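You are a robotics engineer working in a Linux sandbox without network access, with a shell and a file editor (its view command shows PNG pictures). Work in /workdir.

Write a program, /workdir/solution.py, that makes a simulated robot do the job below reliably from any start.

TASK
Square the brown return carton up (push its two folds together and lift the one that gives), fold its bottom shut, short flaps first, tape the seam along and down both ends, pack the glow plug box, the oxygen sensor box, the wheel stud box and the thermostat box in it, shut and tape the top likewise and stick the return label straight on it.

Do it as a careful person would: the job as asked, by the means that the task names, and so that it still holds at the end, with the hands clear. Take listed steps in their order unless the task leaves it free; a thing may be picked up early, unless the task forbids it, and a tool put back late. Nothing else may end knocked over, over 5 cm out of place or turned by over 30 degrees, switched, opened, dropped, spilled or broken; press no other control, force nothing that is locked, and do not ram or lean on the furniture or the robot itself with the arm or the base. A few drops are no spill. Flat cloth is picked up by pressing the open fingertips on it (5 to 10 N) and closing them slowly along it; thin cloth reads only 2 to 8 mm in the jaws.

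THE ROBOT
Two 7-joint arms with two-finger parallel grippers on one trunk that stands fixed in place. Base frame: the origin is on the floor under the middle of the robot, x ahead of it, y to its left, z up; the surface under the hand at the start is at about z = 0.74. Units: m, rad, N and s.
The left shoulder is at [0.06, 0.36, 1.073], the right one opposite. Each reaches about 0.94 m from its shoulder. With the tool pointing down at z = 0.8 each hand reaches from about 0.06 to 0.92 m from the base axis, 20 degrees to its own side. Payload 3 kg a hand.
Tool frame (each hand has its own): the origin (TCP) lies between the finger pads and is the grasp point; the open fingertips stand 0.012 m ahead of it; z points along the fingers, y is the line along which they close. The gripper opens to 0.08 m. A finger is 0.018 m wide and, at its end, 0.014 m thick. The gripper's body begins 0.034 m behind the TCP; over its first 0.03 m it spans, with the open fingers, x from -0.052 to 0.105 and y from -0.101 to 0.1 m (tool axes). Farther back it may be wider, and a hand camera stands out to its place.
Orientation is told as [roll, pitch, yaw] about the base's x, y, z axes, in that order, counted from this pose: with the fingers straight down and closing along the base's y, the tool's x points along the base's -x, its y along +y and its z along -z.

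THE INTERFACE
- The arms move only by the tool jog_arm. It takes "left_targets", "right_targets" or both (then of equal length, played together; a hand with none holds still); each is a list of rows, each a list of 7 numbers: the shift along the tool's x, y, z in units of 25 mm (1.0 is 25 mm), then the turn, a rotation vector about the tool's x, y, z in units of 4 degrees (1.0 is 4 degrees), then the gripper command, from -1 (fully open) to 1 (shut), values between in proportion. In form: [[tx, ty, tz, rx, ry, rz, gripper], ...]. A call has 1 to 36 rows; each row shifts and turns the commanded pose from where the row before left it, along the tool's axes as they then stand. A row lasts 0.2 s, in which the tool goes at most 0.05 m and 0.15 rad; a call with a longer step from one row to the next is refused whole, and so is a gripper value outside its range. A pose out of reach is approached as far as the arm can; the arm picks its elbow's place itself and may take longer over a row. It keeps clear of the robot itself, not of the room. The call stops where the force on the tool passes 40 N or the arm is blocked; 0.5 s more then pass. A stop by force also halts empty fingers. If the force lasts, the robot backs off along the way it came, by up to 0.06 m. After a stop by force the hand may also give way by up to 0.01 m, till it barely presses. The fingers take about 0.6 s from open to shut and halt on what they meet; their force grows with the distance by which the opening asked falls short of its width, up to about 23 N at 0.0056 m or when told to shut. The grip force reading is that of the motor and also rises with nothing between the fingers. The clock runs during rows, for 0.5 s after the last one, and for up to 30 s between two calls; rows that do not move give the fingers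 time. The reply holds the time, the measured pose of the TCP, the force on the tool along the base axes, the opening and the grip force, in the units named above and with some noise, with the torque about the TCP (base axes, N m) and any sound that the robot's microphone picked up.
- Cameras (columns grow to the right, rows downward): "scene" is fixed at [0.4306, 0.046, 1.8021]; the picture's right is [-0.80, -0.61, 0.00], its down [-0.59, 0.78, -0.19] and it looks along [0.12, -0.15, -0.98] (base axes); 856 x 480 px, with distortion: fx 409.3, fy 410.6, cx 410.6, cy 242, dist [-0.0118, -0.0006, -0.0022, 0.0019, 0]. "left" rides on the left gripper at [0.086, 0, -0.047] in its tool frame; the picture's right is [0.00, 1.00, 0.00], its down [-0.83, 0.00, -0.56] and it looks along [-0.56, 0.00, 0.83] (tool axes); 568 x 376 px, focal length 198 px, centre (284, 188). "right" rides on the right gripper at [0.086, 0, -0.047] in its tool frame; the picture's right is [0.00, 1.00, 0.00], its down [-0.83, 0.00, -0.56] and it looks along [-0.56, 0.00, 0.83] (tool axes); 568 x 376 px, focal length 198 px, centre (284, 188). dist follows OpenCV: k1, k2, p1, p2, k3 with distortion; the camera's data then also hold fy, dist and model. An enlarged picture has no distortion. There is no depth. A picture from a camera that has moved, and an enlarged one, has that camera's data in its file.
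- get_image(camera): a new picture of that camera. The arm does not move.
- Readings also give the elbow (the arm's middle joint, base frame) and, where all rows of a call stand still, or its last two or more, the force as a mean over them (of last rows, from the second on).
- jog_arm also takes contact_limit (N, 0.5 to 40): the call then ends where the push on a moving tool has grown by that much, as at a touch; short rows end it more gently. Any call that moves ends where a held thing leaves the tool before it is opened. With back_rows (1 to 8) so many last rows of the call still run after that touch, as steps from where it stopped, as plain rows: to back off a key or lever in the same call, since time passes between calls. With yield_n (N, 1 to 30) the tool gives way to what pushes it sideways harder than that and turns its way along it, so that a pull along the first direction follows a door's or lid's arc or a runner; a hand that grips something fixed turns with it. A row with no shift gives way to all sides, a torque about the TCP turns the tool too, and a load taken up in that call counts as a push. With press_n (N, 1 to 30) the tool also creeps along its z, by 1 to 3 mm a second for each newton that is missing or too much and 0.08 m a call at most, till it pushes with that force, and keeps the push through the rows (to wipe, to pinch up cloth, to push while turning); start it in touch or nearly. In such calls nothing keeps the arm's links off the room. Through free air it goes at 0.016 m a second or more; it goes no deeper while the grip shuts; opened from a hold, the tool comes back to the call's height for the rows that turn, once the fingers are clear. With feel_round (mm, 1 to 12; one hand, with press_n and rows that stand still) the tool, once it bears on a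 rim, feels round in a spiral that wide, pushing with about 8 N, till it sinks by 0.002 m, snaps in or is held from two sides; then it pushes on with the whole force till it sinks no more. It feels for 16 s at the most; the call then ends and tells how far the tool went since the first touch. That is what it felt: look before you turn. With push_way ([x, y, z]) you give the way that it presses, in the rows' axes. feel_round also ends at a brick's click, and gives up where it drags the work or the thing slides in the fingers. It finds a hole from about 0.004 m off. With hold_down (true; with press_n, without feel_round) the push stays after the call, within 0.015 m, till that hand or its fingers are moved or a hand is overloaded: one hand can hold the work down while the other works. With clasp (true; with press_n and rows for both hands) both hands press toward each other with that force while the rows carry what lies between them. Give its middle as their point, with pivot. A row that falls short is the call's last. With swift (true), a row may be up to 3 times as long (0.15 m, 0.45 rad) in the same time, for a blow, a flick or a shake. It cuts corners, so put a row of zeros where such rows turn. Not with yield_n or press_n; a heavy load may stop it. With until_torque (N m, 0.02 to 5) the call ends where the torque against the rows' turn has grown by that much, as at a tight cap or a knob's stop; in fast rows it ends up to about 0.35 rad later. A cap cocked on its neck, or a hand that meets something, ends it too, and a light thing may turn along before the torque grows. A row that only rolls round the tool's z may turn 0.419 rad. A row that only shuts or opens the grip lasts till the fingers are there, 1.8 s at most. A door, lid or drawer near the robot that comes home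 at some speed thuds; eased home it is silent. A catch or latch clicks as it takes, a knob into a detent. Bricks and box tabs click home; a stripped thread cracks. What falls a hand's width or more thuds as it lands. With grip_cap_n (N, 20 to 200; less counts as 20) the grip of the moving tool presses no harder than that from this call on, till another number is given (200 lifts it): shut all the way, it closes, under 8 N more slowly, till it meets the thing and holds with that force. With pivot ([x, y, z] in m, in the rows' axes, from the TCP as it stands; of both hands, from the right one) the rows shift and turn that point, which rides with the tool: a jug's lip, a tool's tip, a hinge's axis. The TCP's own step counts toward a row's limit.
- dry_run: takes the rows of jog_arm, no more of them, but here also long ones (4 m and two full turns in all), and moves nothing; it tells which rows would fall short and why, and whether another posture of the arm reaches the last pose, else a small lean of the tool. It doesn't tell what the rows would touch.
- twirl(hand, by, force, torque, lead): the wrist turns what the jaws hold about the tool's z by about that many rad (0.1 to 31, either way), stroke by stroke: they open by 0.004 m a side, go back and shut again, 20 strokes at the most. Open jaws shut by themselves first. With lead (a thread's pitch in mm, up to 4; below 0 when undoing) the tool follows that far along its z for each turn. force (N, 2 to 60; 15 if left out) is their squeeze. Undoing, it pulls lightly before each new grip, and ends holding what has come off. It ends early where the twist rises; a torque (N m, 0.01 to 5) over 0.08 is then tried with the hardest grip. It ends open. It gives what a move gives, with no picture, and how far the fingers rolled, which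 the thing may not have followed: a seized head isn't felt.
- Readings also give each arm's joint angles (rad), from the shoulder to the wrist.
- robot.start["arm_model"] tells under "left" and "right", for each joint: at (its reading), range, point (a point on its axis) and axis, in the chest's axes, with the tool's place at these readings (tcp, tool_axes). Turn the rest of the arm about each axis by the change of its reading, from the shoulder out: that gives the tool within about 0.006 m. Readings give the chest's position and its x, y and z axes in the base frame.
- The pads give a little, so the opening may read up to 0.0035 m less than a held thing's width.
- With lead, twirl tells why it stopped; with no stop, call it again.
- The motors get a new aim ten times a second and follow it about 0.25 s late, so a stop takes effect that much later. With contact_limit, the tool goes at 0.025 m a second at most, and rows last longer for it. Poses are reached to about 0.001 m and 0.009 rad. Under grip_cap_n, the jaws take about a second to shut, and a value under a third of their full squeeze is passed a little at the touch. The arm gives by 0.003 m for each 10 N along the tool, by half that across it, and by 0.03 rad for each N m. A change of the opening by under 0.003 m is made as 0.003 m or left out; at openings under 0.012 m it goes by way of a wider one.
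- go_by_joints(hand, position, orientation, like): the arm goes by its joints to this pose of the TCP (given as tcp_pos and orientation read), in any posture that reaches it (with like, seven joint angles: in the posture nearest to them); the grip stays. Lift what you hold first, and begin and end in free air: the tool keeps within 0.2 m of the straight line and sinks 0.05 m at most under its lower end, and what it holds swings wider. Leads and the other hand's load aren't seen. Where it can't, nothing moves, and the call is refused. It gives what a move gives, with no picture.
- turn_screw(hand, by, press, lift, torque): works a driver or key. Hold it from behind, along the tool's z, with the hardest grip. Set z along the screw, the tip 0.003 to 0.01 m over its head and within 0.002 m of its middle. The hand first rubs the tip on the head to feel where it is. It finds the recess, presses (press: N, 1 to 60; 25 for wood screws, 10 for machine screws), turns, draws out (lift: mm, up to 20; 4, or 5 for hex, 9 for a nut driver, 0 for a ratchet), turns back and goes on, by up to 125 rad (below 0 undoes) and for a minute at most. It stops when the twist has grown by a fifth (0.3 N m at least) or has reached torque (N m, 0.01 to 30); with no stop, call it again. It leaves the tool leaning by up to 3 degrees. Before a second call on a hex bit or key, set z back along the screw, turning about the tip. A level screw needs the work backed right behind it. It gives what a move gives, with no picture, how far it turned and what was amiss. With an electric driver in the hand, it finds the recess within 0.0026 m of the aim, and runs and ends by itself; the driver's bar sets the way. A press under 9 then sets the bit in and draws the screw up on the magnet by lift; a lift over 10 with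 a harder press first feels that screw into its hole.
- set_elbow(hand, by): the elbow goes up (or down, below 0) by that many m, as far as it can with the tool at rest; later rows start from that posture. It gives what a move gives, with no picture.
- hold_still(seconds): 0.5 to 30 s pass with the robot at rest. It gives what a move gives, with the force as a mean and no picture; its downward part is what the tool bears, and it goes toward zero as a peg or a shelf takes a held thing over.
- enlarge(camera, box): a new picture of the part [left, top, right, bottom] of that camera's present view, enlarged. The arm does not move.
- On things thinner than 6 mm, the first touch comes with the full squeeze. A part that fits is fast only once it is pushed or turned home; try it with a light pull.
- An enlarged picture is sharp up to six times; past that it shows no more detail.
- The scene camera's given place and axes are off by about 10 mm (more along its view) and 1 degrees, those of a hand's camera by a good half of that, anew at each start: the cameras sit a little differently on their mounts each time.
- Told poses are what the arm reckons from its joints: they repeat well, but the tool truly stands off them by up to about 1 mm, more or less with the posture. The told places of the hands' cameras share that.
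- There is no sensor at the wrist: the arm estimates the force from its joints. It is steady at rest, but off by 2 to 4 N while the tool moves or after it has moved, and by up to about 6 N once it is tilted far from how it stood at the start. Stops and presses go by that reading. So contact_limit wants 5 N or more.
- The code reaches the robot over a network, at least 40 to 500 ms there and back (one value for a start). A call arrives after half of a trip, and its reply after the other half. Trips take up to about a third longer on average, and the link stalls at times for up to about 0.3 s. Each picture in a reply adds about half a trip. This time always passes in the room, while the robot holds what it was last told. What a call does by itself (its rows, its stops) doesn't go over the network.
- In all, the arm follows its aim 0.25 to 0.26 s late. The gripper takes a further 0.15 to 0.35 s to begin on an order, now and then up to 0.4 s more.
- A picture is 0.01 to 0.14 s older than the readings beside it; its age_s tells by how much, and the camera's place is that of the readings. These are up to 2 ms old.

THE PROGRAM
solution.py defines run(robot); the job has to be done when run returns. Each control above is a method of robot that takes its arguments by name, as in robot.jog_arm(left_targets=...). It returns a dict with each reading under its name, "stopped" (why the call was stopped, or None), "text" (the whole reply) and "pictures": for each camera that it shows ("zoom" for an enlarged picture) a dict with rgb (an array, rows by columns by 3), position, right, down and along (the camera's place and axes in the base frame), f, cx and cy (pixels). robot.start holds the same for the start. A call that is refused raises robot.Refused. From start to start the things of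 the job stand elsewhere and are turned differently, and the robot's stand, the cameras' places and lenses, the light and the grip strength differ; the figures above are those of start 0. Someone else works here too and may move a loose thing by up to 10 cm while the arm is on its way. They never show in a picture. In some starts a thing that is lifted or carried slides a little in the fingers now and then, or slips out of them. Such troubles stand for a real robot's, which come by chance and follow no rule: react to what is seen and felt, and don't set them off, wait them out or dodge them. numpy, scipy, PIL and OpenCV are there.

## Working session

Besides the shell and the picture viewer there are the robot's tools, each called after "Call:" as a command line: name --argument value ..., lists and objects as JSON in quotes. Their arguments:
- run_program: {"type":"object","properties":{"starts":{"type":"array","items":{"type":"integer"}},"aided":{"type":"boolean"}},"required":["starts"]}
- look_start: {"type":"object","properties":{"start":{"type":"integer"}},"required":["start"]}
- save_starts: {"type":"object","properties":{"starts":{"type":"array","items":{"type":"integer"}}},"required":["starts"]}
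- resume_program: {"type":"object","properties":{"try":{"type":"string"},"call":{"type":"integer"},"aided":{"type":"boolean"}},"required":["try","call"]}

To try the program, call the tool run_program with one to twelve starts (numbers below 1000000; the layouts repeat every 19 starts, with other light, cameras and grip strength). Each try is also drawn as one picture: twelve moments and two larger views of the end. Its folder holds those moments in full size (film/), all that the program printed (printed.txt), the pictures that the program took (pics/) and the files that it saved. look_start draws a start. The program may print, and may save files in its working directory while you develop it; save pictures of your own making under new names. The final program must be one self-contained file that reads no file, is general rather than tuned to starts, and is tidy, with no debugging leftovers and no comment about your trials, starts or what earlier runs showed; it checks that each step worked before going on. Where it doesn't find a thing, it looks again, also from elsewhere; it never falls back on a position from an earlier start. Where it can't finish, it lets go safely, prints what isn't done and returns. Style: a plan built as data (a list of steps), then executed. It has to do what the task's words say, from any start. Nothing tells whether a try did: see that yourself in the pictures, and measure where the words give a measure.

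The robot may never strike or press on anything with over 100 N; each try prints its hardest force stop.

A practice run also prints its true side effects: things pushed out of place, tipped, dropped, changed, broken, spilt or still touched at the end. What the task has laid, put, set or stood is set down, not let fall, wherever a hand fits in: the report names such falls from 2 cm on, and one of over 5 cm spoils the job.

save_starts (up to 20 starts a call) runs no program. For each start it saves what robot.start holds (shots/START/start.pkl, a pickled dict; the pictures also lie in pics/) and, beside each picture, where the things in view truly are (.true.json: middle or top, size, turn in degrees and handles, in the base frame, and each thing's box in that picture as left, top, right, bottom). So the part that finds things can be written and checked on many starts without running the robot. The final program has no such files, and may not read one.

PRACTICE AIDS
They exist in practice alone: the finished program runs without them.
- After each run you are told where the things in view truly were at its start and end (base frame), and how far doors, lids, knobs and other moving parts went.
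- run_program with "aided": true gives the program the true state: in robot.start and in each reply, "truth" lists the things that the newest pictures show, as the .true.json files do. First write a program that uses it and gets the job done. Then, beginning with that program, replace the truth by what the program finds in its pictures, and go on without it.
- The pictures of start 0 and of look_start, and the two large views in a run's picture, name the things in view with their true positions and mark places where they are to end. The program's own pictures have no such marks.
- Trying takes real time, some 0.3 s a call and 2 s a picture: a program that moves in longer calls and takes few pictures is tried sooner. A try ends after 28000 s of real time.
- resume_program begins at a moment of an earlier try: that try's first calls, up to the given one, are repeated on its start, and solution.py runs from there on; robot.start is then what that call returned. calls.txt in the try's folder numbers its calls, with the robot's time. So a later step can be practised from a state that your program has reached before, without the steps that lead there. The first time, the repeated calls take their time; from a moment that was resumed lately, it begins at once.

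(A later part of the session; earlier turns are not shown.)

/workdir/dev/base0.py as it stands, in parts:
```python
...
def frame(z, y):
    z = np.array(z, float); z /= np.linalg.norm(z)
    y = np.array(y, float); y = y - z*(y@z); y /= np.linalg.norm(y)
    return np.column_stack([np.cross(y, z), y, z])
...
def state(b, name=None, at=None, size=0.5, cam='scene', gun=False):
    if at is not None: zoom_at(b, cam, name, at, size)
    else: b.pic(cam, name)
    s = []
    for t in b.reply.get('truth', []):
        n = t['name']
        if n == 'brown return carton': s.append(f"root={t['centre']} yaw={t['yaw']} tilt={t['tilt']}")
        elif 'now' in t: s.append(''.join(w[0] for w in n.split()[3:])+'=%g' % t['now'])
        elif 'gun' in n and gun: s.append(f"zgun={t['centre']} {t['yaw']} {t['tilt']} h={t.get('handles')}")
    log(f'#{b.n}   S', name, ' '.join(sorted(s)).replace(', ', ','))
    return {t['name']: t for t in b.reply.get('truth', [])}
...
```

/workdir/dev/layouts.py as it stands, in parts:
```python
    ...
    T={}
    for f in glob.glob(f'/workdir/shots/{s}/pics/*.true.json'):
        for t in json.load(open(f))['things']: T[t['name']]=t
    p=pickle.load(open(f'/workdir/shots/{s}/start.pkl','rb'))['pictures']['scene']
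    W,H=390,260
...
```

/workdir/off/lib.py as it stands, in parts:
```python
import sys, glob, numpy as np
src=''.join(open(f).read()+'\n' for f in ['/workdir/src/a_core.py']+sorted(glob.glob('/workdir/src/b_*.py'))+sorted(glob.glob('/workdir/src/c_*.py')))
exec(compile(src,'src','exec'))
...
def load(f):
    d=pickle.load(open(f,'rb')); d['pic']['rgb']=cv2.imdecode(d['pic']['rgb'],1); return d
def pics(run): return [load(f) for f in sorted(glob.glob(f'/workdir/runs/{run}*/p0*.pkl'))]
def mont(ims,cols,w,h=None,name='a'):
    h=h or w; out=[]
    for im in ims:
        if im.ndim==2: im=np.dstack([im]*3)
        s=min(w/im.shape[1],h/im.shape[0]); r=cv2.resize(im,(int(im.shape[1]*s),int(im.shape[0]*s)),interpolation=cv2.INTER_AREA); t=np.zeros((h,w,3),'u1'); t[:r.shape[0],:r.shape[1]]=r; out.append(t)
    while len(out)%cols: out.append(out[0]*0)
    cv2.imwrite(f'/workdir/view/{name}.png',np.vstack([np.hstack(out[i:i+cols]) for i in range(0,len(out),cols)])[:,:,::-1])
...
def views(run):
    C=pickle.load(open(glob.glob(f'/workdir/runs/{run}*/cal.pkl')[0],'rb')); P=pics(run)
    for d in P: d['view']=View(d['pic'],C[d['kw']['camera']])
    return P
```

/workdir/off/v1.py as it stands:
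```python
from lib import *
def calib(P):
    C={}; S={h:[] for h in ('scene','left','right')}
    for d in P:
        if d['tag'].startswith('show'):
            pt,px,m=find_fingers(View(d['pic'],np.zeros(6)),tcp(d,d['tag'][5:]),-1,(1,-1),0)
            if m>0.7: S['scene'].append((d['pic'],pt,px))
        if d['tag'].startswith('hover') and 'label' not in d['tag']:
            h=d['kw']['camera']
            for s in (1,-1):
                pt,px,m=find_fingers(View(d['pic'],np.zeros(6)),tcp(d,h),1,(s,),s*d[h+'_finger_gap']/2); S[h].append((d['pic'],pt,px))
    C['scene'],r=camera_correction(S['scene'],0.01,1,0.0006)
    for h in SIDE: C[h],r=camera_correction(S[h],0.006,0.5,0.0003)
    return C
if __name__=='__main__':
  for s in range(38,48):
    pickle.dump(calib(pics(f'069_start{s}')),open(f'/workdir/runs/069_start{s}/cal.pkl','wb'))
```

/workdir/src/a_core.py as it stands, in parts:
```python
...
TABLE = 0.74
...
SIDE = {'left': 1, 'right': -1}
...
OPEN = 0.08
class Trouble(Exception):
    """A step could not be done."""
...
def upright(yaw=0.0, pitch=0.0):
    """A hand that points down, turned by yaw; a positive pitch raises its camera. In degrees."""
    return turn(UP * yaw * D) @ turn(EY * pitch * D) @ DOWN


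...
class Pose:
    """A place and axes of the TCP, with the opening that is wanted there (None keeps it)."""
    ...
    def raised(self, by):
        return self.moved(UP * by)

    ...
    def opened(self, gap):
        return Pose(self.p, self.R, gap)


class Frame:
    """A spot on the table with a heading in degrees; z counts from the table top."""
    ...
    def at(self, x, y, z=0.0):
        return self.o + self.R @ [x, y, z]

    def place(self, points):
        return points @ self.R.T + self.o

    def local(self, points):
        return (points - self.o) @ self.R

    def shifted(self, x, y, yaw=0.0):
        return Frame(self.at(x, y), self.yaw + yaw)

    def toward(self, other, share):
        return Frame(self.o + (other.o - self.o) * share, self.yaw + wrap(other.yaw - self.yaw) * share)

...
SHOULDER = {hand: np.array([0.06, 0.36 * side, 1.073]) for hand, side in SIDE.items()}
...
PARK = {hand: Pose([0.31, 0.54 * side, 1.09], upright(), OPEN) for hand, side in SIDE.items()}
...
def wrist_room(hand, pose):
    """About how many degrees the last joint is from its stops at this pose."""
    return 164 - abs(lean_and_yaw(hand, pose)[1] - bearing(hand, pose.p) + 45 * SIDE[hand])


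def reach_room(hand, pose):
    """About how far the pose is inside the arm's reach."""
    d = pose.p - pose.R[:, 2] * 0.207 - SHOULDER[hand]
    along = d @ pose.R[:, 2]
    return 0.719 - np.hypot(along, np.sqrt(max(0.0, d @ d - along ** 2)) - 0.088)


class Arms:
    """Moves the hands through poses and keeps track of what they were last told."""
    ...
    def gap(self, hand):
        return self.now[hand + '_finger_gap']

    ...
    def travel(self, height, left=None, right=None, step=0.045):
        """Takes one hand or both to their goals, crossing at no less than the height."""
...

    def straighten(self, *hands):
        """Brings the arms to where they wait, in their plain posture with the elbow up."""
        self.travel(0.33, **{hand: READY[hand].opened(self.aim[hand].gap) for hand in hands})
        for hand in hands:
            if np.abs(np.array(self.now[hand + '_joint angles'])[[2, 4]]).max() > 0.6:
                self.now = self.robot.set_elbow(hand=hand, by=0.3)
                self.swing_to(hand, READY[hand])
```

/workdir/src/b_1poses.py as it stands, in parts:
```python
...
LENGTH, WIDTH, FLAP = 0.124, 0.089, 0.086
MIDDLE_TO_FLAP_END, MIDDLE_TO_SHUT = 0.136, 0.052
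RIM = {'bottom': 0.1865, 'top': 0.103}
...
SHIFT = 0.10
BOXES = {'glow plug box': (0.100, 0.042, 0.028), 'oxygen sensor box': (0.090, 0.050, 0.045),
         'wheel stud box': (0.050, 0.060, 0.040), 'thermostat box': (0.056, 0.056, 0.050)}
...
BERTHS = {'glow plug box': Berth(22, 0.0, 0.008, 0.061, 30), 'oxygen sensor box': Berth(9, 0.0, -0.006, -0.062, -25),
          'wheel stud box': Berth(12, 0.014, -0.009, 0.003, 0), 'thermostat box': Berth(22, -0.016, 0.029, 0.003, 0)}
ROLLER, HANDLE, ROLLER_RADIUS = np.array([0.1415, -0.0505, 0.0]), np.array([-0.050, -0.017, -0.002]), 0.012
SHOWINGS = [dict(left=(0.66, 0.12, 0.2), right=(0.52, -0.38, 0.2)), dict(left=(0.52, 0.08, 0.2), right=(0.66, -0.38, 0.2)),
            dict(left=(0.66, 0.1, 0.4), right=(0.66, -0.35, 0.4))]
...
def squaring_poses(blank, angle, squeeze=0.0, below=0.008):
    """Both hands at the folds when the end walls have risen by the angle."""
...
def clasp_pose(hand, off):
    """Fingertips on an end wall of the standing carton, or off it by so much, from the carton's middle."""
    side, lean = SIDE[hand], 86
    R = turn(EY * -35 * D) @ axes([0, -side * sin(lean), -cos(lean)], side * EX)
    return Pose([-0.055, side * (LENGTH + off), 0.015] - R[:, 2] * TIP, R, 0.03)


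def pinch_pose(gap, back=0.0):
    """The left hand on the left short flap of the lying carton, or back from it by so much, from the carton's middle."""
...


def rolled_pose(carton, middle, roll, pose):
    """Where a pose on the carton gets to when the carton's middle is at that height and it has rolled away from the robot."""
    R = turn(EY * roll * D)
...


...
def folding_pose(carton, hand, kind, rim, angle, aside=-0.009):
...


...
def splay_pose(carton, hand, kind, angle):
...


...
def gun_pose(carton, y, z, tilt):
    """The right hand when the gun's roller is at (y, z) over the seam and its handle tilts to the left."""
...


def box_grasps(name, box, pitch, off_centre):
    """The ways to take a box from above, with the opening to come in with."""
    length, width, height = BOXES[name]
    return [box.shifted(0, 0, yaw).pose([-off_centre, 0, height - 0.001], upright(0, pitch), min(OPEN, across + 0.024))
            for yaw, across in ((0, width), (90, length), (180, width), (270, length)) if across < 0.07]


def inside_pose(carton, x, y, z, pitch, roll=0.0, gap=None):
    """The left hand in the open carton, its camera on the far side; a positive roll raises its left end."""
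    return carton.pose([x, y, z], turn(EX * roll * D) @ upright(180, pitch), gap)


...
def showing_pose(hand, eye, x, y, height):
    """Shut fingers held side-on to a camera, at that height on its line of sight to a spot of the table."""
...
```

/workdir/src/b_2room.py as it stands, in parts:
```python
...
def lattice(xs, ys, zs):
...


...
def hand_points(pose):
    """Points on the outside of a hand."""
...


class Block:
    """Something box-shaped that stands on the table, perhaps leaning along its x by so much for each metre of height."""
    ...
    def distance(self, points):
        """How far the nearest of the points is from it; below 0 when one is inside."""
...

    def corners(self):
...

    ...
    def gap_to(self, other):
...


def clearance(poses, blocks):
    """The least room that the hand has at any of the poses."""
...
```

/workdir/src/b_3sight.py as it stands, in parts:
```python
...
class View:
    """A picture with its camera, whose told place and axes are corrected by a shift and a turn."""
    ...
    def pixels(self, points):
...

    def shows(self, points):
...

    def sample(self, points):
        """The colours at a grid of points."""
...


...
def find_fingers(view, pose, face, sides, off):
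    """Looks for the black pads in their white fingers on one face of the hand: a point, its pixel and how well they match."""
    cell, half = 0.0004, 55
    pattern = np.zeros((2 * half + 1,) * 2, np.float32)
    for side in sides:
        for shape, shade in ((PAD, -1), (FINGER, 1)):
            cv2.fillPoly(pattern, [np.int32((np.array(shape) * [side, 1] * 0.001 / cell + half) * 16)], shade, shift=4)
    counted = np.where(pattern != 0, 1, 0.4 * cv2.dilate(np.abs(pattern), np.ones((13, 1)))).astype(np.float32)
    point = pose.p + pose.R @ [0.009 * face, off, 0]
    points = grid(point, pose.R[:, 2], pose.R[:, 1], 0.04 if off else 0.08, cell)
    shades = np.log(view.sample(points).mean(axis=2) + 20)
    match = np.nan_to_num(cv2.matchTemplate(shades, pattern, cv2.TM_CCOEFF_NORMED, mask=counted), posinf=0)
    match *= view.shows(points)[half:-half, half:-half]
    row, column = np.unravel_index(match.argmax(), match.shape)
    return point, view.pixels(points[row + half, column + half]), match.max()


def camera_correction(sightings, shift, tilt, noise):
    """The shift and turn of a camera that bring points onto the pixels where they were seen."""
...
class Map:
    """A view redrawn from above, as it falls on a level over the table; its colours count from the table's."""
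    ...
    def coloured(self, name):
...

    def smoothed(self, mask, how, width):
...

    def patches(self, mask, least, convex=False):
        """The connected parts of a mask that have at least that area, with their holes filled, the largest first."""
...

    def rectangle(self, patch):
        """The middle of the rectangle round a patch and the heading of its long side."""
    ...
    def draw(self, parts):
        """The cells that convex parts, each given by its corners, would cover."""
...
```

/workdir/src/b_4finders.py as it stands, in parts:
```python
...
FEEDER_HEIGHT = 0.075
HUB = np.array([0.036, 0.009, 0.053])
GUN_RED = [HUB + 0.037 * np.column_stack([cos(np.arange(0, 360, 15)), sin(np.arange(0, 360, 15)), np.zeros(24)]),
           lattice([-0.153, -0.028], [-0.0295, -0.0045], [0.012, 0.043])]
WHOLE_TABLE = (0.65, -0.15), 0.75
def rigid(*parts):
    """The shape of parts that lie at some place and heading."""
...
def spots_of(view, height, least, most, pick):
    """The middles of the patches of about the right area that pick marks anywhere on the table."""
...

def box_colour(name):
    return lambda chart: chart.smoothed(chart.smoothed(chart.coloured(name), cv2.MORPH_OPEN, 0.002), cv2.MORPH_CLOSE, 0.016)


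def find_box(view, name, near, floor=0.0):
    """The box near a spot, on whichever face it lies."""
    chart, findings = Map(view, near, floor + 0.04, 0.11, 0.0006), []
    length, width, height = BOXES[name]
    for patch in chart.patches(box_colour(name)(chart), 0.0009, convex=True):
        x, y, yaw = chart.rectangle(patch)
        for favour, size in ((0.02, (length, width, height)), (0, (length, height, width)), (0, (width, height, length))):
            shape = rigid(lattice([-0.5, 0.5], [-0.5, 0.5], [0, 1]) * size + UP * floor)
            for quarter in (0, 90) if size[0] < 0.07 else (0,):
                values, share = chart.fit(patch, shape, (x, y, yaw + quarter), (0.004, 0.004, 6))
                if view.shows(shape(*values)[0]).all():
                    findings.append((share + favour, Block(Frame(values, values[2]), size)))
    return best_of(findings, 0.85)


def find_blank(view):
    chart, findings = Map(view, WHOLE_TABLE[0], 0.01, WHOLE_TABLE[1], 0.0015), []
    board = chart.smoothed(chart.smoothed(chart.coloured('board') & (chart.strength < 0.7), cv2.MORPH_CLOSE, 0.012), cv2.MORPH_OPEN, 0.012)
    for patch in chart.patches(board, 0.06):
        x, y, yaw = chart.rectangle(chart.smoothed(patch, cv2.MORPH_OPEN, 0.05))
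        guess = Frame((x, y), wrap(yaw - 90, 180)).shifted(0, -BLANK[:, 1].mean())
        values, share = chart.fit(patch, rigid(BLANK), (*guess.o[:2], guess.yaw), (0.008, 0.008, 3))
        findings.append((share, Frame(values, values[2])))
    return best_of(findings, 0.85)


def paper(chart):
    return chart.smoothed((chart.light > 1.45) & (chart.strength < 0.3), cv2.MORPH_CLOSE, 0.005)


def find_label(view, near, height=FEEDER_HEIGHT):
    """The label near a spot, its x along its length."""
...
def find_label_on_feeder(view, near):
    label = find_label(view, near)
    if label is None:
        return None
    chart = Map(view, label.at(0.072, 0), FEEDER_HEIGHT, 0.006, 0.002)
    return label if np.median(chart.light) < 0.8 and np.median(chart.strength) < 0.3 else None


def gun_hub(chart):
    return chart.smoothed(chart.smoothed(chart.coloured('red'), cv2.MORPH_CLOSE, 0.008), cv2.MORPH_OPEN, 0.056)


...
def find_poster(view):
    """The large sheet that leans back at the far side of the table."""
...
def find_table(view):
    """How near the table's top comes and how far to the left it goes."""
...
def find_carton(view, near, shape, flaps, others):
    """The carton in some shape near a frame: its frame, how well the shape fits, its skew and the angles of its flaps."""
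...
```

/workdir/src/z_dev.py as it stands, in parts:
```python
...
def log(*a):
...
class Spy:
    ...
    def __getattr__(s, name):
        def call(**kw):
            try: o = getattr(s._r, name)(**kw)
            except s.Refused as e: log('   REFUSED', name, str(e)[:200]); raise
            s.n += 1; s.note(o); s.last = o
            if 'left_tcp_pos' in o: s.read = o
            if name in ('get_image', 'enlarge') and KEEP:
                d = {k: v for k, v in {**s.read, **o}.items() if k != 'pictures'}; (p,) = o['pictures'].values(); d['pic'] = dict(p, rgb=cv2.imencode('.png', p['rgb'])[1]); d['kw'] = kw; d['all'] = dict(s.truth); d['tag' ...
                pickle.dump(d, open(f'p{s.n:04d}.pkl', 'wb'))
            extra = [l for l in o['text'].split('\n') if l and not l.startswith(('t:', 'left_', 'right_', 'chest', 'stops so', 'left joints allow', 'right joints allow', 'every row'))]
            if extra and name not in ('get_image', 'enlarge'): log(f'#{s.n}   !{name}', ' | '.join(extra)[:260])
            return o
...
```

```bash
cd /workdir/src; python3 - <<'E'
s=open('b_3sight.py').read()
s=s.replace("pose.R @ [0.009 * face, off, 0]","pose.R @ [0.0075 * face, off, -0.001]")
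open('b_3sight.py','w').write(s)
E
cd ../off; python3 v1.py; python3 v2.py | grep -E "gun|label|blank" | cut -c1-110; cat > m1.py <<'E'
from lib import *
ims=[]
for s,n in ((38,'oxygen sensor box'),(43,'thermostat box'),(44,'red tape gun'),(45,'red tape gun')):
    P=views(f'069_start{s}'); T=P[-1]['all']; by={d['tag']:d['view'] for d in P}; v=by['hover '+n if s!=45 else n]
    ch=Map(v,T[n]['centre'],0.04,0.11 if 'box' in n else 0.2,0.0006); rgb=v.sample(ch.points).astype('u1')
    if 'box' in n: m=box_colour(n)(ch)
    else:
        m=ch.coloured('red'); dr=ch.draw(rigid(*GUN_RED)(*T[n]['centre'][:2],T[n]['yaw'])); rgb[cv2.Canny(dr*255,1,1)>0]=255
    ims+=[rgb,np.uint8(m)*255]
mont(ims,4,367)
E
python3 m1.py
```

```text
38 blank   1.7  -1.2  -0.0 |   1.7   0.1   0.1 table [0.4 0.4] poster (array([ 0.99, -0.25]), 0, np.float64(0.
    label 4  -0.2   0.1  -0.0 |   0.0  -0.0   0.1 |   0.7  -3.3  -0.1
    gun 1   3.6   2.6  -0.5 |   4.6   4.5  -0.1 |   3.7  -0.4   1.1 t=2
39 blank   1.5  -0.7   0.1 |   0.7  -0.7   0.1 table [0.49 0.49] poster (array([ 1.09, -0.15]), 0, np.float64(
    label 1  -0.6  -0.3  -0.0 |  -0.9  -0.6  -0.0 |   1.3  -1.8  -0.0
    gun 1   1.5   1.8  -0.6 |   0.6   1.6  -0.5 |   3.9   2.0   0.8 t=2
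40 blank   0.3  -0.2   0.4 |   0.3  -0.7   0.4 table [0.4  0.45] poster (array([ 0.94, -0.13]), -7, np.float64
    label 4   0.4  -0.4  -0.1 |   0.7  -0.3   0.1 |   0.8  -1.9   0.3
    gun 1   4.0   2.1   0.1 |   5.1   2.5  -0.6 |   6.8   0.8   1.7 t=2
41 blank   0.9  -1.5   0.1 |   1.0  -1.0   0.1 table [0.4  0.34] poster (array([ 0.91, -0.28]), 2, np.float64(
    label 2  -0.2  -0.4   0.0 |  -0.1  -0.3   0.1 |   1.8  -1.3   0.3
    gun 1   2.2   0.7  -0.4 |   1.7  -3.2  -0.1 |   2.3  -1.1   1.0 t=2
42 blank   0.4   0.4  -0.1 |   0.7   0.0  -0.1 table [0.45 0.34] poster (array([ 1.01, -0.26]), 8, np.float64(
    label 3   0.1  -0.5  -0.3 |   0.4  -0.4  -0.2 |   1.8  -4.9  -0.6
    gun 2   3.0   2.2  -0.8 | None |  -0.4   4.7  -1.0 |   1.7   1.0   1.1 t=2
43 blank   1.6  -1.6   0.4 |   1.2  -0.9   0.8 table [0.45 0.4 ] poster (array([ 0.99, -0.24]), 16, np.float64
    label 3  -0.0  -0.5  -0.3 |   0.3  -0.6  -0.2 |   0.1  -3.4  -0.5
    gun 1   2.1   1.4  -0.6 |   5.2  -0.8  -1.7 |   5.3   0.4  -0.5 t=2
44 blank   0.4  -0.2  -0.2 |   0.4  -0.2  -0.3 table [0.24 0.4 ] poster (array([ 0.84, -0.25]), 0, np.float64(
    label 3  -0.2  -0.2   0.0 |  -0.1   0.0   0.0 |   3.1  -3.8  -0.2
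    gun 1   0.9   1.2  -1.3 |   0.0   0.9  -0.7 |   1.5  -0.0   0.1 t=2
45 blank  -1.3  -0.2   1.1 |  -0.1   0.4   0.5 table [0.34 0.4 ] poster (array([ 0.91, -0.17]), 0, np.float64(
    label 3  -0.3  -0.5   0.5 |  -0.2  -0.4   0.4 |   0.6  -1.2   0.2
    gun 1   2.8   2.1  -0.6 |   1.2   1.5  -0.8 |   5.7   1.4   0.8 t=2
46 blank   2.4  -0.2   0.1 |   2.4  -0.3   0.1 table [0.55 0.4 ] poster (array([ 1.14, -0.26]), -7, np.float64
    label 2   0.6   1.3  -0.4 |   1.0   1.3  -0.2 |  -1.3  -4.3  -1.2
    gun 1   2.7   1.3  -0.7 |   2.0   1.1  -1.1 |   2.4  -0.4  -0.5 t=2
47 blank   1.4   1.0   0.0 |   1.6  -0.3   0.1 table [0.4  0.45] poster (array([ 0.99, -0.21]), 0, np.float64(
    label 6   0.2   0.2   0.0 |   0.7   0.4  -0.1 |  -0.1  -2.6   0.2
    gun 1   3.0   3.0  -0.4 | None |   1.2   1.7  -0.4 |   2.8   0.8   1.2 t=2
```

View /workdir/view/a.png

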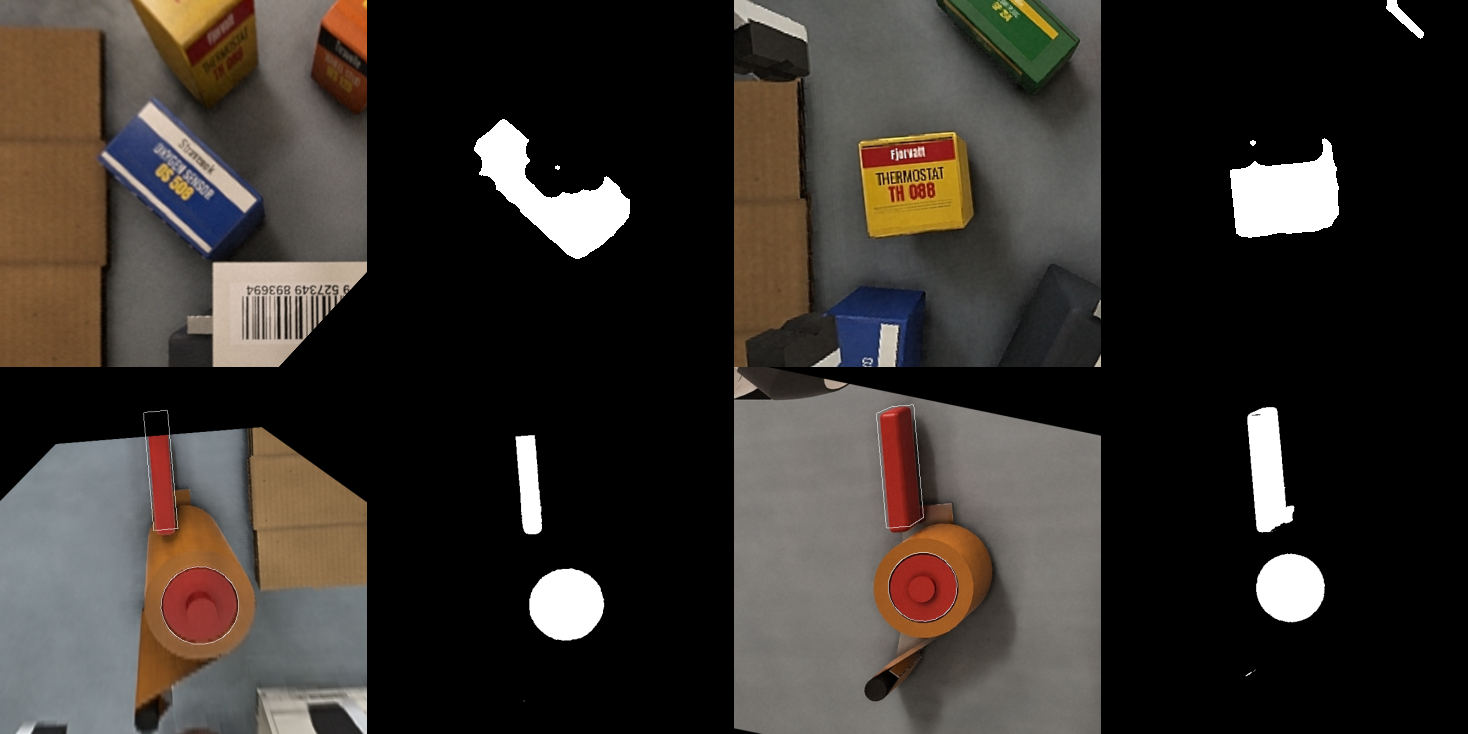

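```bash
cd /workdir/src; python3 - <<'E'
s=open('b_4finders.py').read()
s=s.replace("HUB = np.array([0.036, 0.009, 0.053])","HUB = np.array([0.0375, 0.0095, 0.054])")
s=s.replace("lattice([-0.153, -0.028], [-0.0295, -0.0045], [0.012, 0.043])]","lattice([-0.151, -0.025], [-0.028, -0.006], [0.016, 0.039])]")
s=s.replace("""    for patch in chart.patches(box_colour(name)(chart), 0.0009, convex=True):
""","""    patches = chart.patches(box_colour(name)(chart), 0.0009, convex=True)
    chart.shown &= ~chart.smoothed(paper(chart) | chart.coloured('red'), cv2.MORPH_DILATE, 0.003)
    for patch in patches:
""")
s=s.replace('''def paper(chart):
    return chart.smoothed((chart.light > 1.45) & (chart.strength < 0.3), cv2.MORPH_CLOSE, 0.005)


''','')
s=s.replace('''def box_colour(name):''','''def paper(chart):
    return chart.smoothed((chart.light > 1.45) & (chart.strength < 0.3), cv2.MORPH_CLOSE, 0.005)


def box_colour(name):''')
open('b_4finders.py','w').write(s)
E
cd ../off; python3 v2.py | grep -vE "label|blank" | cut -c1-110
```

```text
    glow  1  -0.0  -0.5   0.5 |  -0.1   0.0  -0.3 |  -1.0  -0.8  -0.2
    oxyge 1  -2.6   1.2  -0.2 FACE |  -0.1  -0.2   0.3 |   0.4   0.3   2.1
    wheel 2   1.2  -0.4   1.2 |  -0.1  -0.0   0.8 |   1.1   1.1  -1.0
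    therm 1   2.0   0.3   1.0 |   0.3   0.1   0.3 |   0.9   0.7   0.0
    gun 1   1.7   1.2   0.9 |   3.0   3.2   0.8 |   1.7   0.8   0.3 t=2
    glow  1   0.6  -0.5   0.6 |   0.2  -0.5  -0.1 |   1.0  -0.7   0.8
    oxyge 1  -2.0  -0.8  -1.0 FACE |  -0.3  -0.5   0.6 |   0.3   1.0  -0.5
    wheel 2   1.1   0.3   0.9 |   0.0  -0.6  -0.9 |   0.6   1.2  -0.9
    therm 1  -1.8  -1.5   1.8 |  -0.9  -0.9   0.8 |  -0.6   0.5   0.1
    gun 1  -0.6   1.1   0.7 |  -0.9   0.5   0.4 |   2.0   1.4   0.5 t=2
    glow  1   0.5   0.1   0.3 |   0.3   0.1   0.4 |  -0.0   1.2   0.5
    oxyge 1  -3.0  -1.9   0.6 FACE |   0.3   0.3   0.2 |   0.4   1.2   0.8
    wheel 3   2.5  -1.0   0.1 |   0.9  -1.2  -0.1 |  -0.3   0.8   0.1
    therm 1   0.7   0.0   0.1 |   0.3   0.9  -2.0
    gun 1   1.5  -0.3   0.8 |   2.8   1.6   0.3 |   3.2   0.8   0.6 t=2
    glow  1   0.2   0.4  -0.1 |   0.3   0.6   0.1 |   0.8   2.3  -0.6
    oxyge 1  -0.5  -0.3  -0.6 FACE |   0.0   0.4   0.1 |   0.4   1.6  -0.3
    wheel 2  -1.3   1.4   3.0 |   0.2   1.4   1.8 |   3.2  -0.2  -0.5
    therm 1  -2.2  -3.7   0.6 FACE |  -0.4  -0.9  -0.1 |   0.7   1.1  -0.8
    gun 1   1.6  -1.6   0.2 |   1.2  -6.4   0.9 |  -2.1  -4.2  -0.3 t=2
    glow  1 None |   0.2   0.2   0.7
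    oxyge 1  -2.6  -0.9  -0.1 FACE |   0.4  -0.5   0.2 |   0.7  -2.1   0.5
    wheel 3   0.0  -1.7   0.6 |   0.6  -0.2  -0.2 |   0.2  -0.3  -0.1
    therm 1  -0.8   0.1  -2.7 |   0.2  -0.0   0.5 |  -0.8  -0.5   0.1
    gun 2   0.3   0.7   0.4 | None |  -2.3   2.8  -0.5 |  -1.1  -0.7  -0.7 t=3
    glow  1  -0.0  -0.1  -0.1 |   0.3  -0.2   0.1 |  -0.2  -0.8  -0.4
    oxyge 1  -1.7   0.1  -0.5 FACE |   0.4  -0.2   0.1 |   1.2  -0.7   1.6
    wheel 3   0.3   0.3  -1.7 |   0.8   0.0  -0.6 |  -1.1   2.3   0.0
    therm 1   0.0  -0.3  -0.2 |   2.2   4.1  -0.3 FACE
    gun 1  -0.3  -0.2   0.8 |   2.6  -0.3   0.2 |   2.8  -1.2  -0.9 t=2
    glow  1   0.2   0.2  -0.1 |  -0.1   0.2  -0.9 |   0.7  -2.9  -0.9
    oxyge 1  -1.1  -0.2  -0.6 FACE |   0.0   0.2  -0.3 |   0.6   0.4  -0.2
    wheel 3   1.7   0.9  -1.1 |   0.4   0.8  -1.2 |   1.4  -1.0   1.5
    therm 1   0.4  -4.9   1.4 FACE |   0.5   0.5  -1.1 |   0.4  -1.2  -0.8
    gun 1  -1.0  -0.2   0.4 |  -1.7  -0.2   0.6 |  -1.4  -0.4  -0.1 t=3
    glow  1   0.2  -0.0   0.4 |   0.3  -0.1   0.4 |  -0.2  -0.3   0.4
    oxyge 1  -1.4  -0.0  -0.3 FACE |  -0.5  -0.1   0.7 |   0.3   0.6  -0.5
    wheel 4  -0.2   0.1   3.2 |  -0.3   0.1   0.8 |  -0.2   2.1   0.5
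    therm 1  -1.5  -0.9  -1.1 FACE |   0.7   1.0   0.8 |   0.7   0.5   0.2
    gun 1   0.4   0.8   0.6 |  -0.4   0.4   0.5 |   3.9   0.8   0.2 t=3
    glow  1   0.9   1.1  -0.1 |   0.3   0.8  -0.2 |  -0.4  -1.5  -0.9
    oxyge 1   0.2  -0.7  -1.0 FACE |  -0.0  -0.4  -0.1 FACE |   1.2   0.2  -0.7
    wheel 2   1.0  -0.9  -0.4 |  -0.1  -0.1  -0.5 |   1.9  -2.5  -2.2
    therm 1  -1.3   1.6  -0.6 FACE |   0.8   0.7   0.2 |  -0.8  -2.3   0.8
    gun 1   1.1   0.3   0.3 |   0.4  -0.2   0.1 |   0.8  -2.0  -0.7 t=2
    glow  1   0.6   1.0  -0.2 |   0.5   0.3  -0.2 |  -0.1   0.8   0.5
    oxyge 1  -3.0  -1.9  -0.9 FACE |   0.4   0.3  -0.2 |   0.6  -1.0  -0.3
    wheel 2   1.5   1.2   0.9 |   0.3   0.6   0.1 |  -1.5   2.0   0.7
    therm 1  -0.2   0.3   0.2 |   0.3   0.5   0.9
    gun 1   0.9   1.7   0.7 | None |  -0.6   1.4   0.3 |   0.9  -0.5  -0.2 t=3
```

```bash
cd /workdir/src; sed -i 's/((0.02, (length, width, height))/((0.06, (length, width, height))/; s/    return best_of(findings, 0.85)\n\n\ndef find_blank/XX/' b_4finders.py
mkdir -p old; mv c_steps.py t1.py t2.py t3.py old/
cat > c_1survey.py <<'E'
# ---------------------------------------------------------------- looking round

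LOOKOUTS = {'left': ((0.55, 0.3), (0.7, 0.1), (0.45, 0.0), (0.6, -0.2)), 'right': ((0.6, -0.55), (0.6, -0.3), (0.65, -0.7), (0.6, 0.0))}


class Job:
    """The robot and what is known about the things so far."""

    def __init__(self, robot):
        self.robot, self.arms = robot, Arms(robot)
        self.corrections = {camera: np.zeros(6) for camera in ('scene', *SIDE)}
        self.overview = self.front = self.left_end = self.poster = self.label = self.gun = self.gun_home = None
        self.blank = self.blank_goal = self.station = self.carton = None
        self.boxes, self.packed, self.taken_from = {}, {}, {}

    def fixtures(self):
        """What has to stay where it is."""
        blocks = [Block(self.label.shifted(0.026, 0), (0.12, 0.118, FEEDER_HEIGHT)), Block(self.label, (0.114, 0.076, FEEDER_HEIGHT))]
        blocks += [Block(self.gun.shifted(x, y), size) for x, y, size in GUN_PARTS]
        return blocks + [self.poster] * bool(self.poster)

    def things(self, *but):
        return self.fixtures() + [box for name, box in self.boxes.items() if name not in but]


def park(job, *hands):
    away = [hand for hand in hands or SIDE if np.linalg.norm(job.arms.aim[hand].p - PARK[hand].p) > 0.01]
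    if away:
        job.arms.travel(0.36, **{hand: PARK[hand] for hand in away})


def look(job, camera):
    return View(job.robot.get_image(camera=camera)['pictures'][camera], job.corrections[camera])


def enlarged(job, spot, reach):
    """An enlarged picture of the scene about a spot, or the plain one if the spot is out of view."""
    view = job.overview
    if not view.shows(spot):
        return job.robot.get_image(camera='scene')['pictures']['scene']
    middle, half = view.pixels(spot), view.focal * reach / ((spot - view.eye) @ view.R[:, 2])
    box = np.clip([middle - half, middle + half], 0, view.size)
    return job.robot.enlarge(camera='scene', box=[int(v) for v in box.ravel()])['pictures']['zoom']


def close_up(job, spot, reach):
    return View(enlarged(job, spot, reach), job.corrections['scene'])


def calibrate(job):
    """Shows the fingers to the cameras, to learn how those sit on their mounts."""
    arms, sightings = job.arms, {camera: [] for camera in job.corrections}

    def sight(camera, picture, hand, *which):
        point, pixel, match = find_fingers(View(picture, np.zeros(6)), arms.pose(hand), *which)
        if match > 0.6:
            sightings[camera].append((picture, point, pixel))

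    def sight_own_fingers():
        for hand in SIDE:
            picture = job.robot.get_image(camera=hand)['pictures'][hand]
            for side in (1, -1):
                sight(hand, picture, hand, 1, (side,), side * arms.gap(hand) / 2)

    job.overview = look(job, 'scene')
    sight_own_fingers()
    for spots in SHOWINGS:
        arms.travel(0.26, **{hand: showing_pose(hand, job.overview.eye, *spot) for hand, spot in spots.items()})
        for hand in SIDE:
            sight('scene', enlarged(job, arms.pose(hand).p, 0.085), hand, -1, (1, -1), 0)
    arms.straighten(*SIDE, gap=OPEN)
    sight_own_fingers()
    park(job)
    sight_own_fingers()
    for camera, seen in sightings.items():
        if len(seen) >= 4:
            job.corrections[camera], misses = camera_correction(seen, *((0.01, 1, 0.0006) if camera == 'scene' else (0.006, 0.5, 0.0003)))
            log(camera, 'misses', np.round(misses * 1000, 1))
        if len(seen) < 4 or np.median(misses) > 0.003:
            raise Trouble(f'the {camera} camera does not make out the fingers')


def locate(job, name, hand, last, spots, find, reach):
    """Looks for a thing, first nearest to where it last was, and with the hand's camera if the scene does not show it."""
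    park(job)
    for lookout in (None, *LOOKOUTS[hand]):
        if lookout:
            job.arms.travel(0.34, **{hand: Pose([*lookout, TABLE + 0.34], upright(0, 20), OPEN)})
        view = look(job, hand if lookout else 'scene')
        for spot in sorted(spots(view), key=lambda spot: np.linalg.norm(spot[:2] - (last.o[:2] if last else LOOKOUTS[hand][0]))):
            found = find(view if lookout else close_up(job, spot, reach), spot)
            if found:
                check(job, name, found, lookout)
                return found
    raise Trouble(f'the {name} is nowhere to be seen')


def locate_box(job, name):
    last = job.boxes[name].frame if name in job.boxes else None
    job.boxes[name] = locate(job, name, 'left', last, lambda view: spots_of(view, 0.04, 0.0007, 0.009, box_colour(name)),
                             lambda view, spot: find_box(view, name, spot), 0.1)


def locate_label(job):
    job.label = locate(job, 'return label', 'left', job.label, lambda view: spots_of(view, FEEDER_HEIGHT, 0.005, 0.012, paper),
                       find_label_on_feeder, 0.12)


def locate_gun(job):
    job.gun = locate(job, 'tape gun', 'right', job.gun, hub_spots, find_gun, 0.22)


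def locate_blank(job):
    job.blank = locate(job, 'flat carton', 'right', job.blank, lambda view: spots_of(view, 0.01, 0.05, 0.2, bare_board), find_blank, 0.3)


def survey(job):
    park(job)
    job.overview = look(job, 'scene')
    (job.front, job.left_end), job.poster = find_table(job.overview), find_poster(job.overview)
    locate_blank(job)
    locate_label(job)
    for name in BOXES:
        locate_box(job, name)
    locate_gun(job)
    job.gun_home = job.gun


def see_carton(job, shape, flaps=()):
    """Finds the carton, which should now have that shape; gives its skew and the angles of its flaps."""
    park(job)
    for lookout in (False, True):
        if lookout:
            job.arms.travel(0.42, right=job.carton.pose([0.03, 0, 0.45], upright(0, 25), OPEN))
        view = look(job, 'right') if lookout else close_up(job, job.carton.at(0, 0, 0.12), 0.33)
        carton, share, skew, angles = find_carton(view, job.carton, shape, flaps, job.things())
        check_carton(job, carton, share, skew, angles)
        if share > 0.9:
            job.carton = carton
            return skew, angles
    raise Trouble('the carton does not have the shape that it should')


E
cat > c_2layout.py <<'E'
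# ---------------------------------------------------------------- where to work

ORIGIN = Frame((0, 0), 0)
STATION_YAW, STATION_X, STATION_Y = 8, (0.52, 0.645), (-0.25, -0.15)


def sheet(x0, x1, y0, y1, z):
    return lattice(np.linspace(x0, x1, 12), np.linspace(y0, y1, 16), [z])


def low_points(poses, *more):
    """The points of the hands at these poses about the origin, and more, that are low enough to meet something."""
    points = np.vstack([ORIGIN.local(hand_points(pose)) for pose in poses] + list(more))
    return points[(points[:, 2] < 0.11) | (points[:, 0] > 0.15)]


def squaring_sweep():
    poses = [pose for stage in ((2, -0.008), (30,), (60,), (95,)) for pose in squaring_poses(ORIGIN, *stage)]
    poses += [rolled_pose(ORIGIN.shifted(0, -SHIFT - 0.01), WIDTH, 0, pinch_pose(0.05, back)) for back in (0, 0.07)]
    return low_points(poses, sheet(-0.14, 0.14, -0.315, 0.135, 0))


def station_sweep():
    rim, poses = RIM['top'], []
    for hand in SIDE:
        for off in (0, 0.04):
            poses += [rolled_pose(ORIGIN, MIDDLE_TO_FLAP_END, 0, clasp_pose(hand, off)),
                      rolled_pose(ORIGIN.shifted(LAID_AHEAD, 0), WIDTH + off, 90, clasp_pose(hand, off))]
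        poses += [splay_pose(ORIGIN, hand, kind, -SPLAY[kind][hand]) for kind in SPLAY]
        poses += [folding_pose(ORIGIN, hand, kind, rim, angle) for kind in SPLAY for angle in (-60, -30, 0, 30)]
    poses += [rolled_pose(ORIGIN.shifted(LAID_AHEAD, 0), WIDTH, 0, pinch_pose(0.05, back)) for back in (0, 0.07)]
    poses += [gun_pose(ORIGIN, LENGTH + y, rim + z, 70) for y, z in ((0.006, -0.045), (0.03, -0.045), (0.07, 0))]
    gun = sheet(-0.03, 0.03, LENGTH, LENGTH + 0.2, rim - 0.06)
    return low_points(poses, gun, sheet(-0.13, 0.1, -0.135, 0.135, 0), sheet(-0.175, 0.175, -0.21, 0.21, rim - 0.015))


def room_for(points, blocks):
    return min(block.distance(points) for block in blocks)


def in_the_way(job, points):
    return [name for name, box in job.boxes.items() if box.distance(points) < 0.014]


def sliding_sweep(blank, goal):
    return np.vstack([blank.toward(goal, share).place(sheet(-0.136, 0.136, -0.29, 0.12, 0)) for share in (0.25, 0.5, 0.75)])


def rolling_sweep(goal, station):
    tube = goal.shifted(0, -SHIFT - 0.01)
    return np.vstack([tube.toward(station.shifted(-0.1, 0), share).place(sheet(-0.14, 0.14, -0.13, 0.13, 0)) for share in (0.3, 0.6)])


def choose_station(job):
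    """The spot for the standing carton: in reach of both arms, well on the table and clear of the fixtures."""
    sweep, fixtures = station_sweep(), job.fixtures()

    def merit(station):
        points = station.place(sweep)
        far = np.linalg.norm((station.o - SHOULDER['left'])[:2])
        return (min(room_for(points, fixtures), 0.025) - 2 * max(0, far - 0.775) - 2 * max(0, job.front + 0.125 - station.o[0])
                - 0.06 * np.linalg.norm(station.o[:2] - [0.59, -0.19]) - 0.001 * len(in_the_way(job, points)))

    return max((Frame(spot, STATION_YAW) for spot in lattice(np.linspace(*STATION_X, 11), np.linspace(*STATION_Y, 9), [0])), key=merit)


def choose_blank_goal(job):
    """The spot near the station where there is room to square the carton up."""
    sweep, fixtures = squaring_sweep(), job.fixtures()

    def merit(goal):
        points = np.vstack([goal.place(sweep), rolling_sweep(goal, job.station)])
        room = min(room_for(points, fixtures), room_for(sliding_sweep(job.blank, goal), fixtures) + 0.015, 0.022)
        reach = reach_room('left', squaring_poses(goal, 95)[0])
        off = job.station.local(goal.o)[:2] - [0.01, 0.09]
        return (room - max(0, 0.02 - reach) - max(0, job.front + 0.11 - goal.at(0, -0.1)[0]) - max(0, 0.52 - goal.o[0])
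                - 0.05 * np.linalg.norm(off) - 0.0002 * abs(goal.yaw - STATION_YAW) - 0.002 * len(in_the_way(job, points)))

    offsets = lattice(np.linspace(-0.09, 0.09, 10), np.linspace(0.0, 0.16, 9), [-10, -5, 0, 5, 10])
    return max((job.station.shifted(*offset) for offset in offsets), key=merit)


def whole_sweep(job):
    return np.vstack([job.station.place(station_sweep()), job.blank_goal.place(squaring_sweep()),
                      sliding_sweep(job.blank, job.blank_goal), rolling_sweep(job.blank_goal, job.station)])


def grasp_merit(grasp, others):
    if wrist_room('left', grasp) < 15 or reach_room('left', grasp) < 0.01:
        return -1.0
    return min(clearance([grasp, grasp.raised(0.02)], others), 0.012) + 1e-5 * wrist_room('left', grasp)


def best_grasp(box, others, *styles):
    """The grasp of a box that leaves the most room to the others, and that room."""
    grasps = [grasp for style in styles for grasp in box_grasps(box, *style)]
    merits = [grasp_merit(grasp, others) for grasp in grasps]
    return grasps[int(np.argmax(merits))], max(merits)


def free_spot(job, name, grasp, sweep):
    """A place near a box where it is out of the way and can be taken up again, and the hand's pose there."""
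    box, others = job.boxes[name], job.things(name)
    spots = lattice(np.arange(max(job.front + 0.065, 0.33), 0.9, 0.02), np.arange(-0.1, job.left_end - 0.055, 0.02), [0, 45, -45, 90, -90])
    for x, y, yaw in sorted(spots, key=lambda spot: np.linalg.norm(spot[:2] - box.frame.o[:2]) + 0.0005 * abs(spot[2])):
        there = Block(Frame((x, y), box.frame.yaw + yaw), box.size)
        if x > job.front + 0.42 or min(there.gap_to(other) for other in others) < 0.035 or there.distance(sweep) < 0.028:
            continue
        pose = there.frame.pose(box.frame.local(grasp.p), box.frame.R.T @ grasp.R, grasp.gap)
        if grasp_merit(pose, others) > 0.008 and best_grasp(there, others, BERTHS[name][:2])[1] > 0.008:
            return there, pose
    raise Trouble(f'there is no free place for the {name}')


def next_to_move(job, sweep):
    """The box to move next, if any is in the way or stands too close to be taken for packing."""
    names = list(job.boxes)
    cramped = [name for k, name in enumerate(names) if best_grasp(job.boxes[name], job.things(*names[:k + 1]), BERTHS[name][:2])[1] < 0.005]
    wanted = in_the_way(job, sweep) + cramped
    if not wanted:
        return None
    room = {name: best_grasp(box, job.things(name), *ANY_GRASP)[1] for name, box in job.boxes.items()}
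    name = max(wanted, key=lambda name: (min(room[name], 0.005), job.boxes[name].frame.o[1]))
    if room[name] < 0.003:
        neighbours = [other for other in names if other != name and room[other] > 0.003 and job.boxes[other].gap_to(job.boxes[name]) < 0.06]
        return min(neighbours, key=lambda other: job.boxes[other].gap_to(job.boxes[name]), default=name)
    return name


E
python3 - <<'E'
s=open('b_1poses.py').read()
a=s.index('def box_grasps'); b=s.index('def inside_pose')
s=s[:a]+'''def box_grasps(box, pitch, off_centre):
    """The ways to take a box from above, with the opening to come in with."""
    length, width, height = box.size
    return [box.frame.shifted(0, 0, yaw).pose([-off_centre, 0, height - 0.001], upright(0, pitch), min(OPEN, across + 0.02))
            for yaw, across in ((0, width), (90, length), (180, width), (270, length)) if across < 0.07]


'''+s[b:]
s=s.replace("ROLLER, HANDLE,","""ANY_GRASP = ((0, 0.0), (20, 0.0), (0, 0.01), (0, -0.01))
SPLAY = {'short': dict(left=85, right=85), 'long': dict(left=100, right=78)}
LAID_AHEAD = 0.03
GUN_PARTS = ((0.036, 0.009, (0.108, 0.066, 0.058)), (0.036, 0.009, (0.066, 0.108, 0.058)),
             (-0.088, -0.017, (0.13, 0.03, 0.045)), (0.115, -0.04, (0.08, 0.05, 0.056)))
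ROLLER, HANDLE,""",1)
open('b_1poses.py','w').write(s)
s=open('b_4finders.py').read()
a=s.index('def find_blank'); b=s.index('        x, y, yaw = chart.rectangle(chart.smoothed(patch, cv2.MORPH_OPEN, 0.05))')
s=s[:a]+'''def bare_board(chart):
    return chart.smoothed(chart.smoothed(chart.coloured('board') & (chart.strength < 0.7), cv2.MORPH_CLOSE, 0.012), cv2.MORPH_OPEN, 0.012)


def find_blank(view, near):
    """The flat carton near a spot, its origin in the middle of its left long wall."""
    chart, findings = Map(view, near, 0.01, 0.33, 0.001), []
    for patch in chart.patches(bare_board(chart), 0.05):
'''+s[b:]
s=s.replace("chart.rectangle(chart.smoothed(patch, cv2.MORPH_OPEN, 0.05))","chart.rectangle(patch)")
s=s.replace('''def gun_hub(chart):
    return chart.smoothed(chart.smoothed(chart.coloured('red'), cv2.MORPH_CLOSE, 0.008), cv2.MORPH_OPEN, 0.056)
''','''def hub_spots(view):
    def hub(chart):
        return chart.smoothed(chart.smoothed(chart.coloured('red'), cv2.MORPH_CLOSE, 0.008), cv2.MORPH_OPEN, 0.056)
    return spots_of(view, HUB[2], 0.002, 0.007, hub)
''')
open('b_4finders.py','w').write(s)
s=open('a_core.py').read()
s=s.replace("def straighten(self, *hands):","def straighten(self, *hands, gap=OPEN):").replace("READY[hand].opened(self.aim[hand].gap) for hand in hands","READY[hand].opened(gap) for hand in hands")
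open('a_core.py','w').write(s)
s=open('c_1survey.py').read()
s=s.replace("arms.straighten(*SIDE, gap=OPEN)","arms.straighten(*SIDE)")
open('c_1survey.py','w').write(s)
E
cd ../off; cat > p1.py <<'E'
from lib import *
import json,time
def mkjob(s):
    st=pickle.load(open(f'/workdir/shots/{s}/start.pkl','rb')); T={}
    for f in glob.glob(f'/workdir/shots/{s}/pics/*.true.json'):
        for t in json.load(open(f))['things']: T[t['name']]=t
    if s<10: T.update(pics(f'069_start{38+s}')[-1]['all'])
    j=Job.__new__(Job); v=View(st['pictures']['scene'],np.zeros(6))
    if s<10: v=[d['view'] for d in views(f'069_start{38+s}') if d['tag']=='full'][0]
    F=lambda n,d=0: Frame(T[n]['centre'],T[n]['yaw']+d)
    j.blank=F('brown return carton',90); j.label=F('return label',90); j.gun=F('red tape gun'); j.boxes={n:Block(F(n),BOXES[n]) for n in BOXES if n in T}
    j.front,j.left_end=find_table(v); j.poster=find_poster(v)
    return j
def draw(j,sw,moves):
    im=np.full((330,500,3),255,'u1'); px=lambda p:np.int32(np.c_[(0.55-p[:,1])*360,(1.1-p[:,0])*360])
    for q in px(sw[sw[:,2]<TABLE+0.065]): cv2.circle(im,tuple(map(int,q)),1,(255,190,190),-1)
    def poly(b,c,t=1): cv2.polylines(im,[cv2.convexHull(px(b.corners()))],True,c,t)
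    for b in j.fixtures(): poly(b,(0,0,0))
    poly(Block(j.blank.shifted(0,-0.085),(0.272,0.41,0)),(150,100,50)); poly(Block(j.blank_goal.shifted(0,-0.085),(0.272,0.41,0)),(255,0,0)); poly(Block(j.station,(0.178,0.248,0)),(200,0,200),2)
    for b in j.boxes.values(): poly(b,(0,0,255),2)
    for a,b in moves: poly(a,(0,170,0)); cv2.line(im,*[tuple(map(int,q)) for q in px(np.array([a.frame.o,b.frame.o]))],(0,170,0))
    cv2.polylines(im,[px(np.array([[j.front,-0.9],[j.front,j.left_end],[1.1,j.left_end]]))],False,(90,90,90))
    return im
if __name__=='__main__':
  ims=[]
  for s in map(int,sys.argv[1:]):
    try: j=mkjob(s)
    except KeyError as e: print(s,'missing',e); continue
    t0=time.time(); j.station=choose_station(j); j.blank_goal=choose_blank_goal(j); sw=whole_sweep(j); moves=[]; txt=''
    for k in range(8):
        n=next_to_move(j,sw)
        if not n: break
        g,room=best_grasp(j.boxes[n],j.things(n),*ANY_GRASP)
        try: b,_=free_spot(j,n,g,sw)
        except Trouble as e: txt+=str(e); break
        moves.append((j.boxes[n],b)); j.boxes[n]=b; txt+=' %s(%.0f)'%(n[:4],room*1000)
    fx=j.fixtures()
    print(s,'front %.2f'%j.front,'st',j.station.o[:2],'%.0f'%(1000*room_for(j.station.place(station_sweep()),fx)),'goal',j.station.local(j.blank_goal.o)[:2],j.blank_goal.yaw,'%.0f'%(1000*room_for(j.blank_goal.place(squaring_sweep()),fx)),'slide %.0f'%(1000*room_for(sliding_sweep(j.blank,j.blank_goal),fx)),txt,'t=%.0f'%(time.time()-t0))
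    im=draw(j,sw,moves); cv2.putText(im,str(s),(450,320),0,0.8,(0,0,0),2); ims.append(im)
  mont(ims,3,500,330)
E
python3 p1.py 0 1 2 3 4 5 6 7 8 9
```

```text
0 front 0.40 st [ 0.56 -0.23] 29 goal [-0.01  0.08] -2.0 33 slide 68  ther(13) oxyg(13) t=4
1 front 0.49 st [ 0.62 -0.17] 26 goal [0.01 0.12] 3.0 28 slide 68  oxyg(13) t=3
2 front 0.40 st [ 0.56 -0.21] 26 goal [-0.01  0.1 ] 3.0 18 slide 36  glow(13) t=1
3 front 0.40 st [ 0.52 -0.24] 3 goal [0.01 0.  ] 8.0 28 slide 31  oxyg(8) ther(14) t=3
4 front 0.45 st [ 0.57 -0.15] 6 goal [-0.03  0.  ] 18.0 22 slide 26  oxyg(14) ther(13) t=3
5 front 0.45 st [ 0.59 -0.2 ] 34 goal [0.01 0.06] 8.0 29 slide 35  ther(14) oxyg(4) t=4
6 front 0.24 st [ 0.52 -0.25] -7 goal [0.01 0.08] 13.0 7 slide 49  oxyg(10) t=2
7 front 0.34 st [ 0.55 -0.24] 28 goal [-0.01  0.08] 3.0 27 slide 38  oxyg(10) ther(13) glow(13) t=3
8 front 0.55 st [ 0.65 -0.15] 18 goal [0.01 0.04] 3.0 26 slide 12  whee(13) ther(13) t=2
9 front 0.40 st [ 0.56 -0.19] 26 goal [0.01 0.08] -2.0 25 slide 66  ther(13) t=2
```

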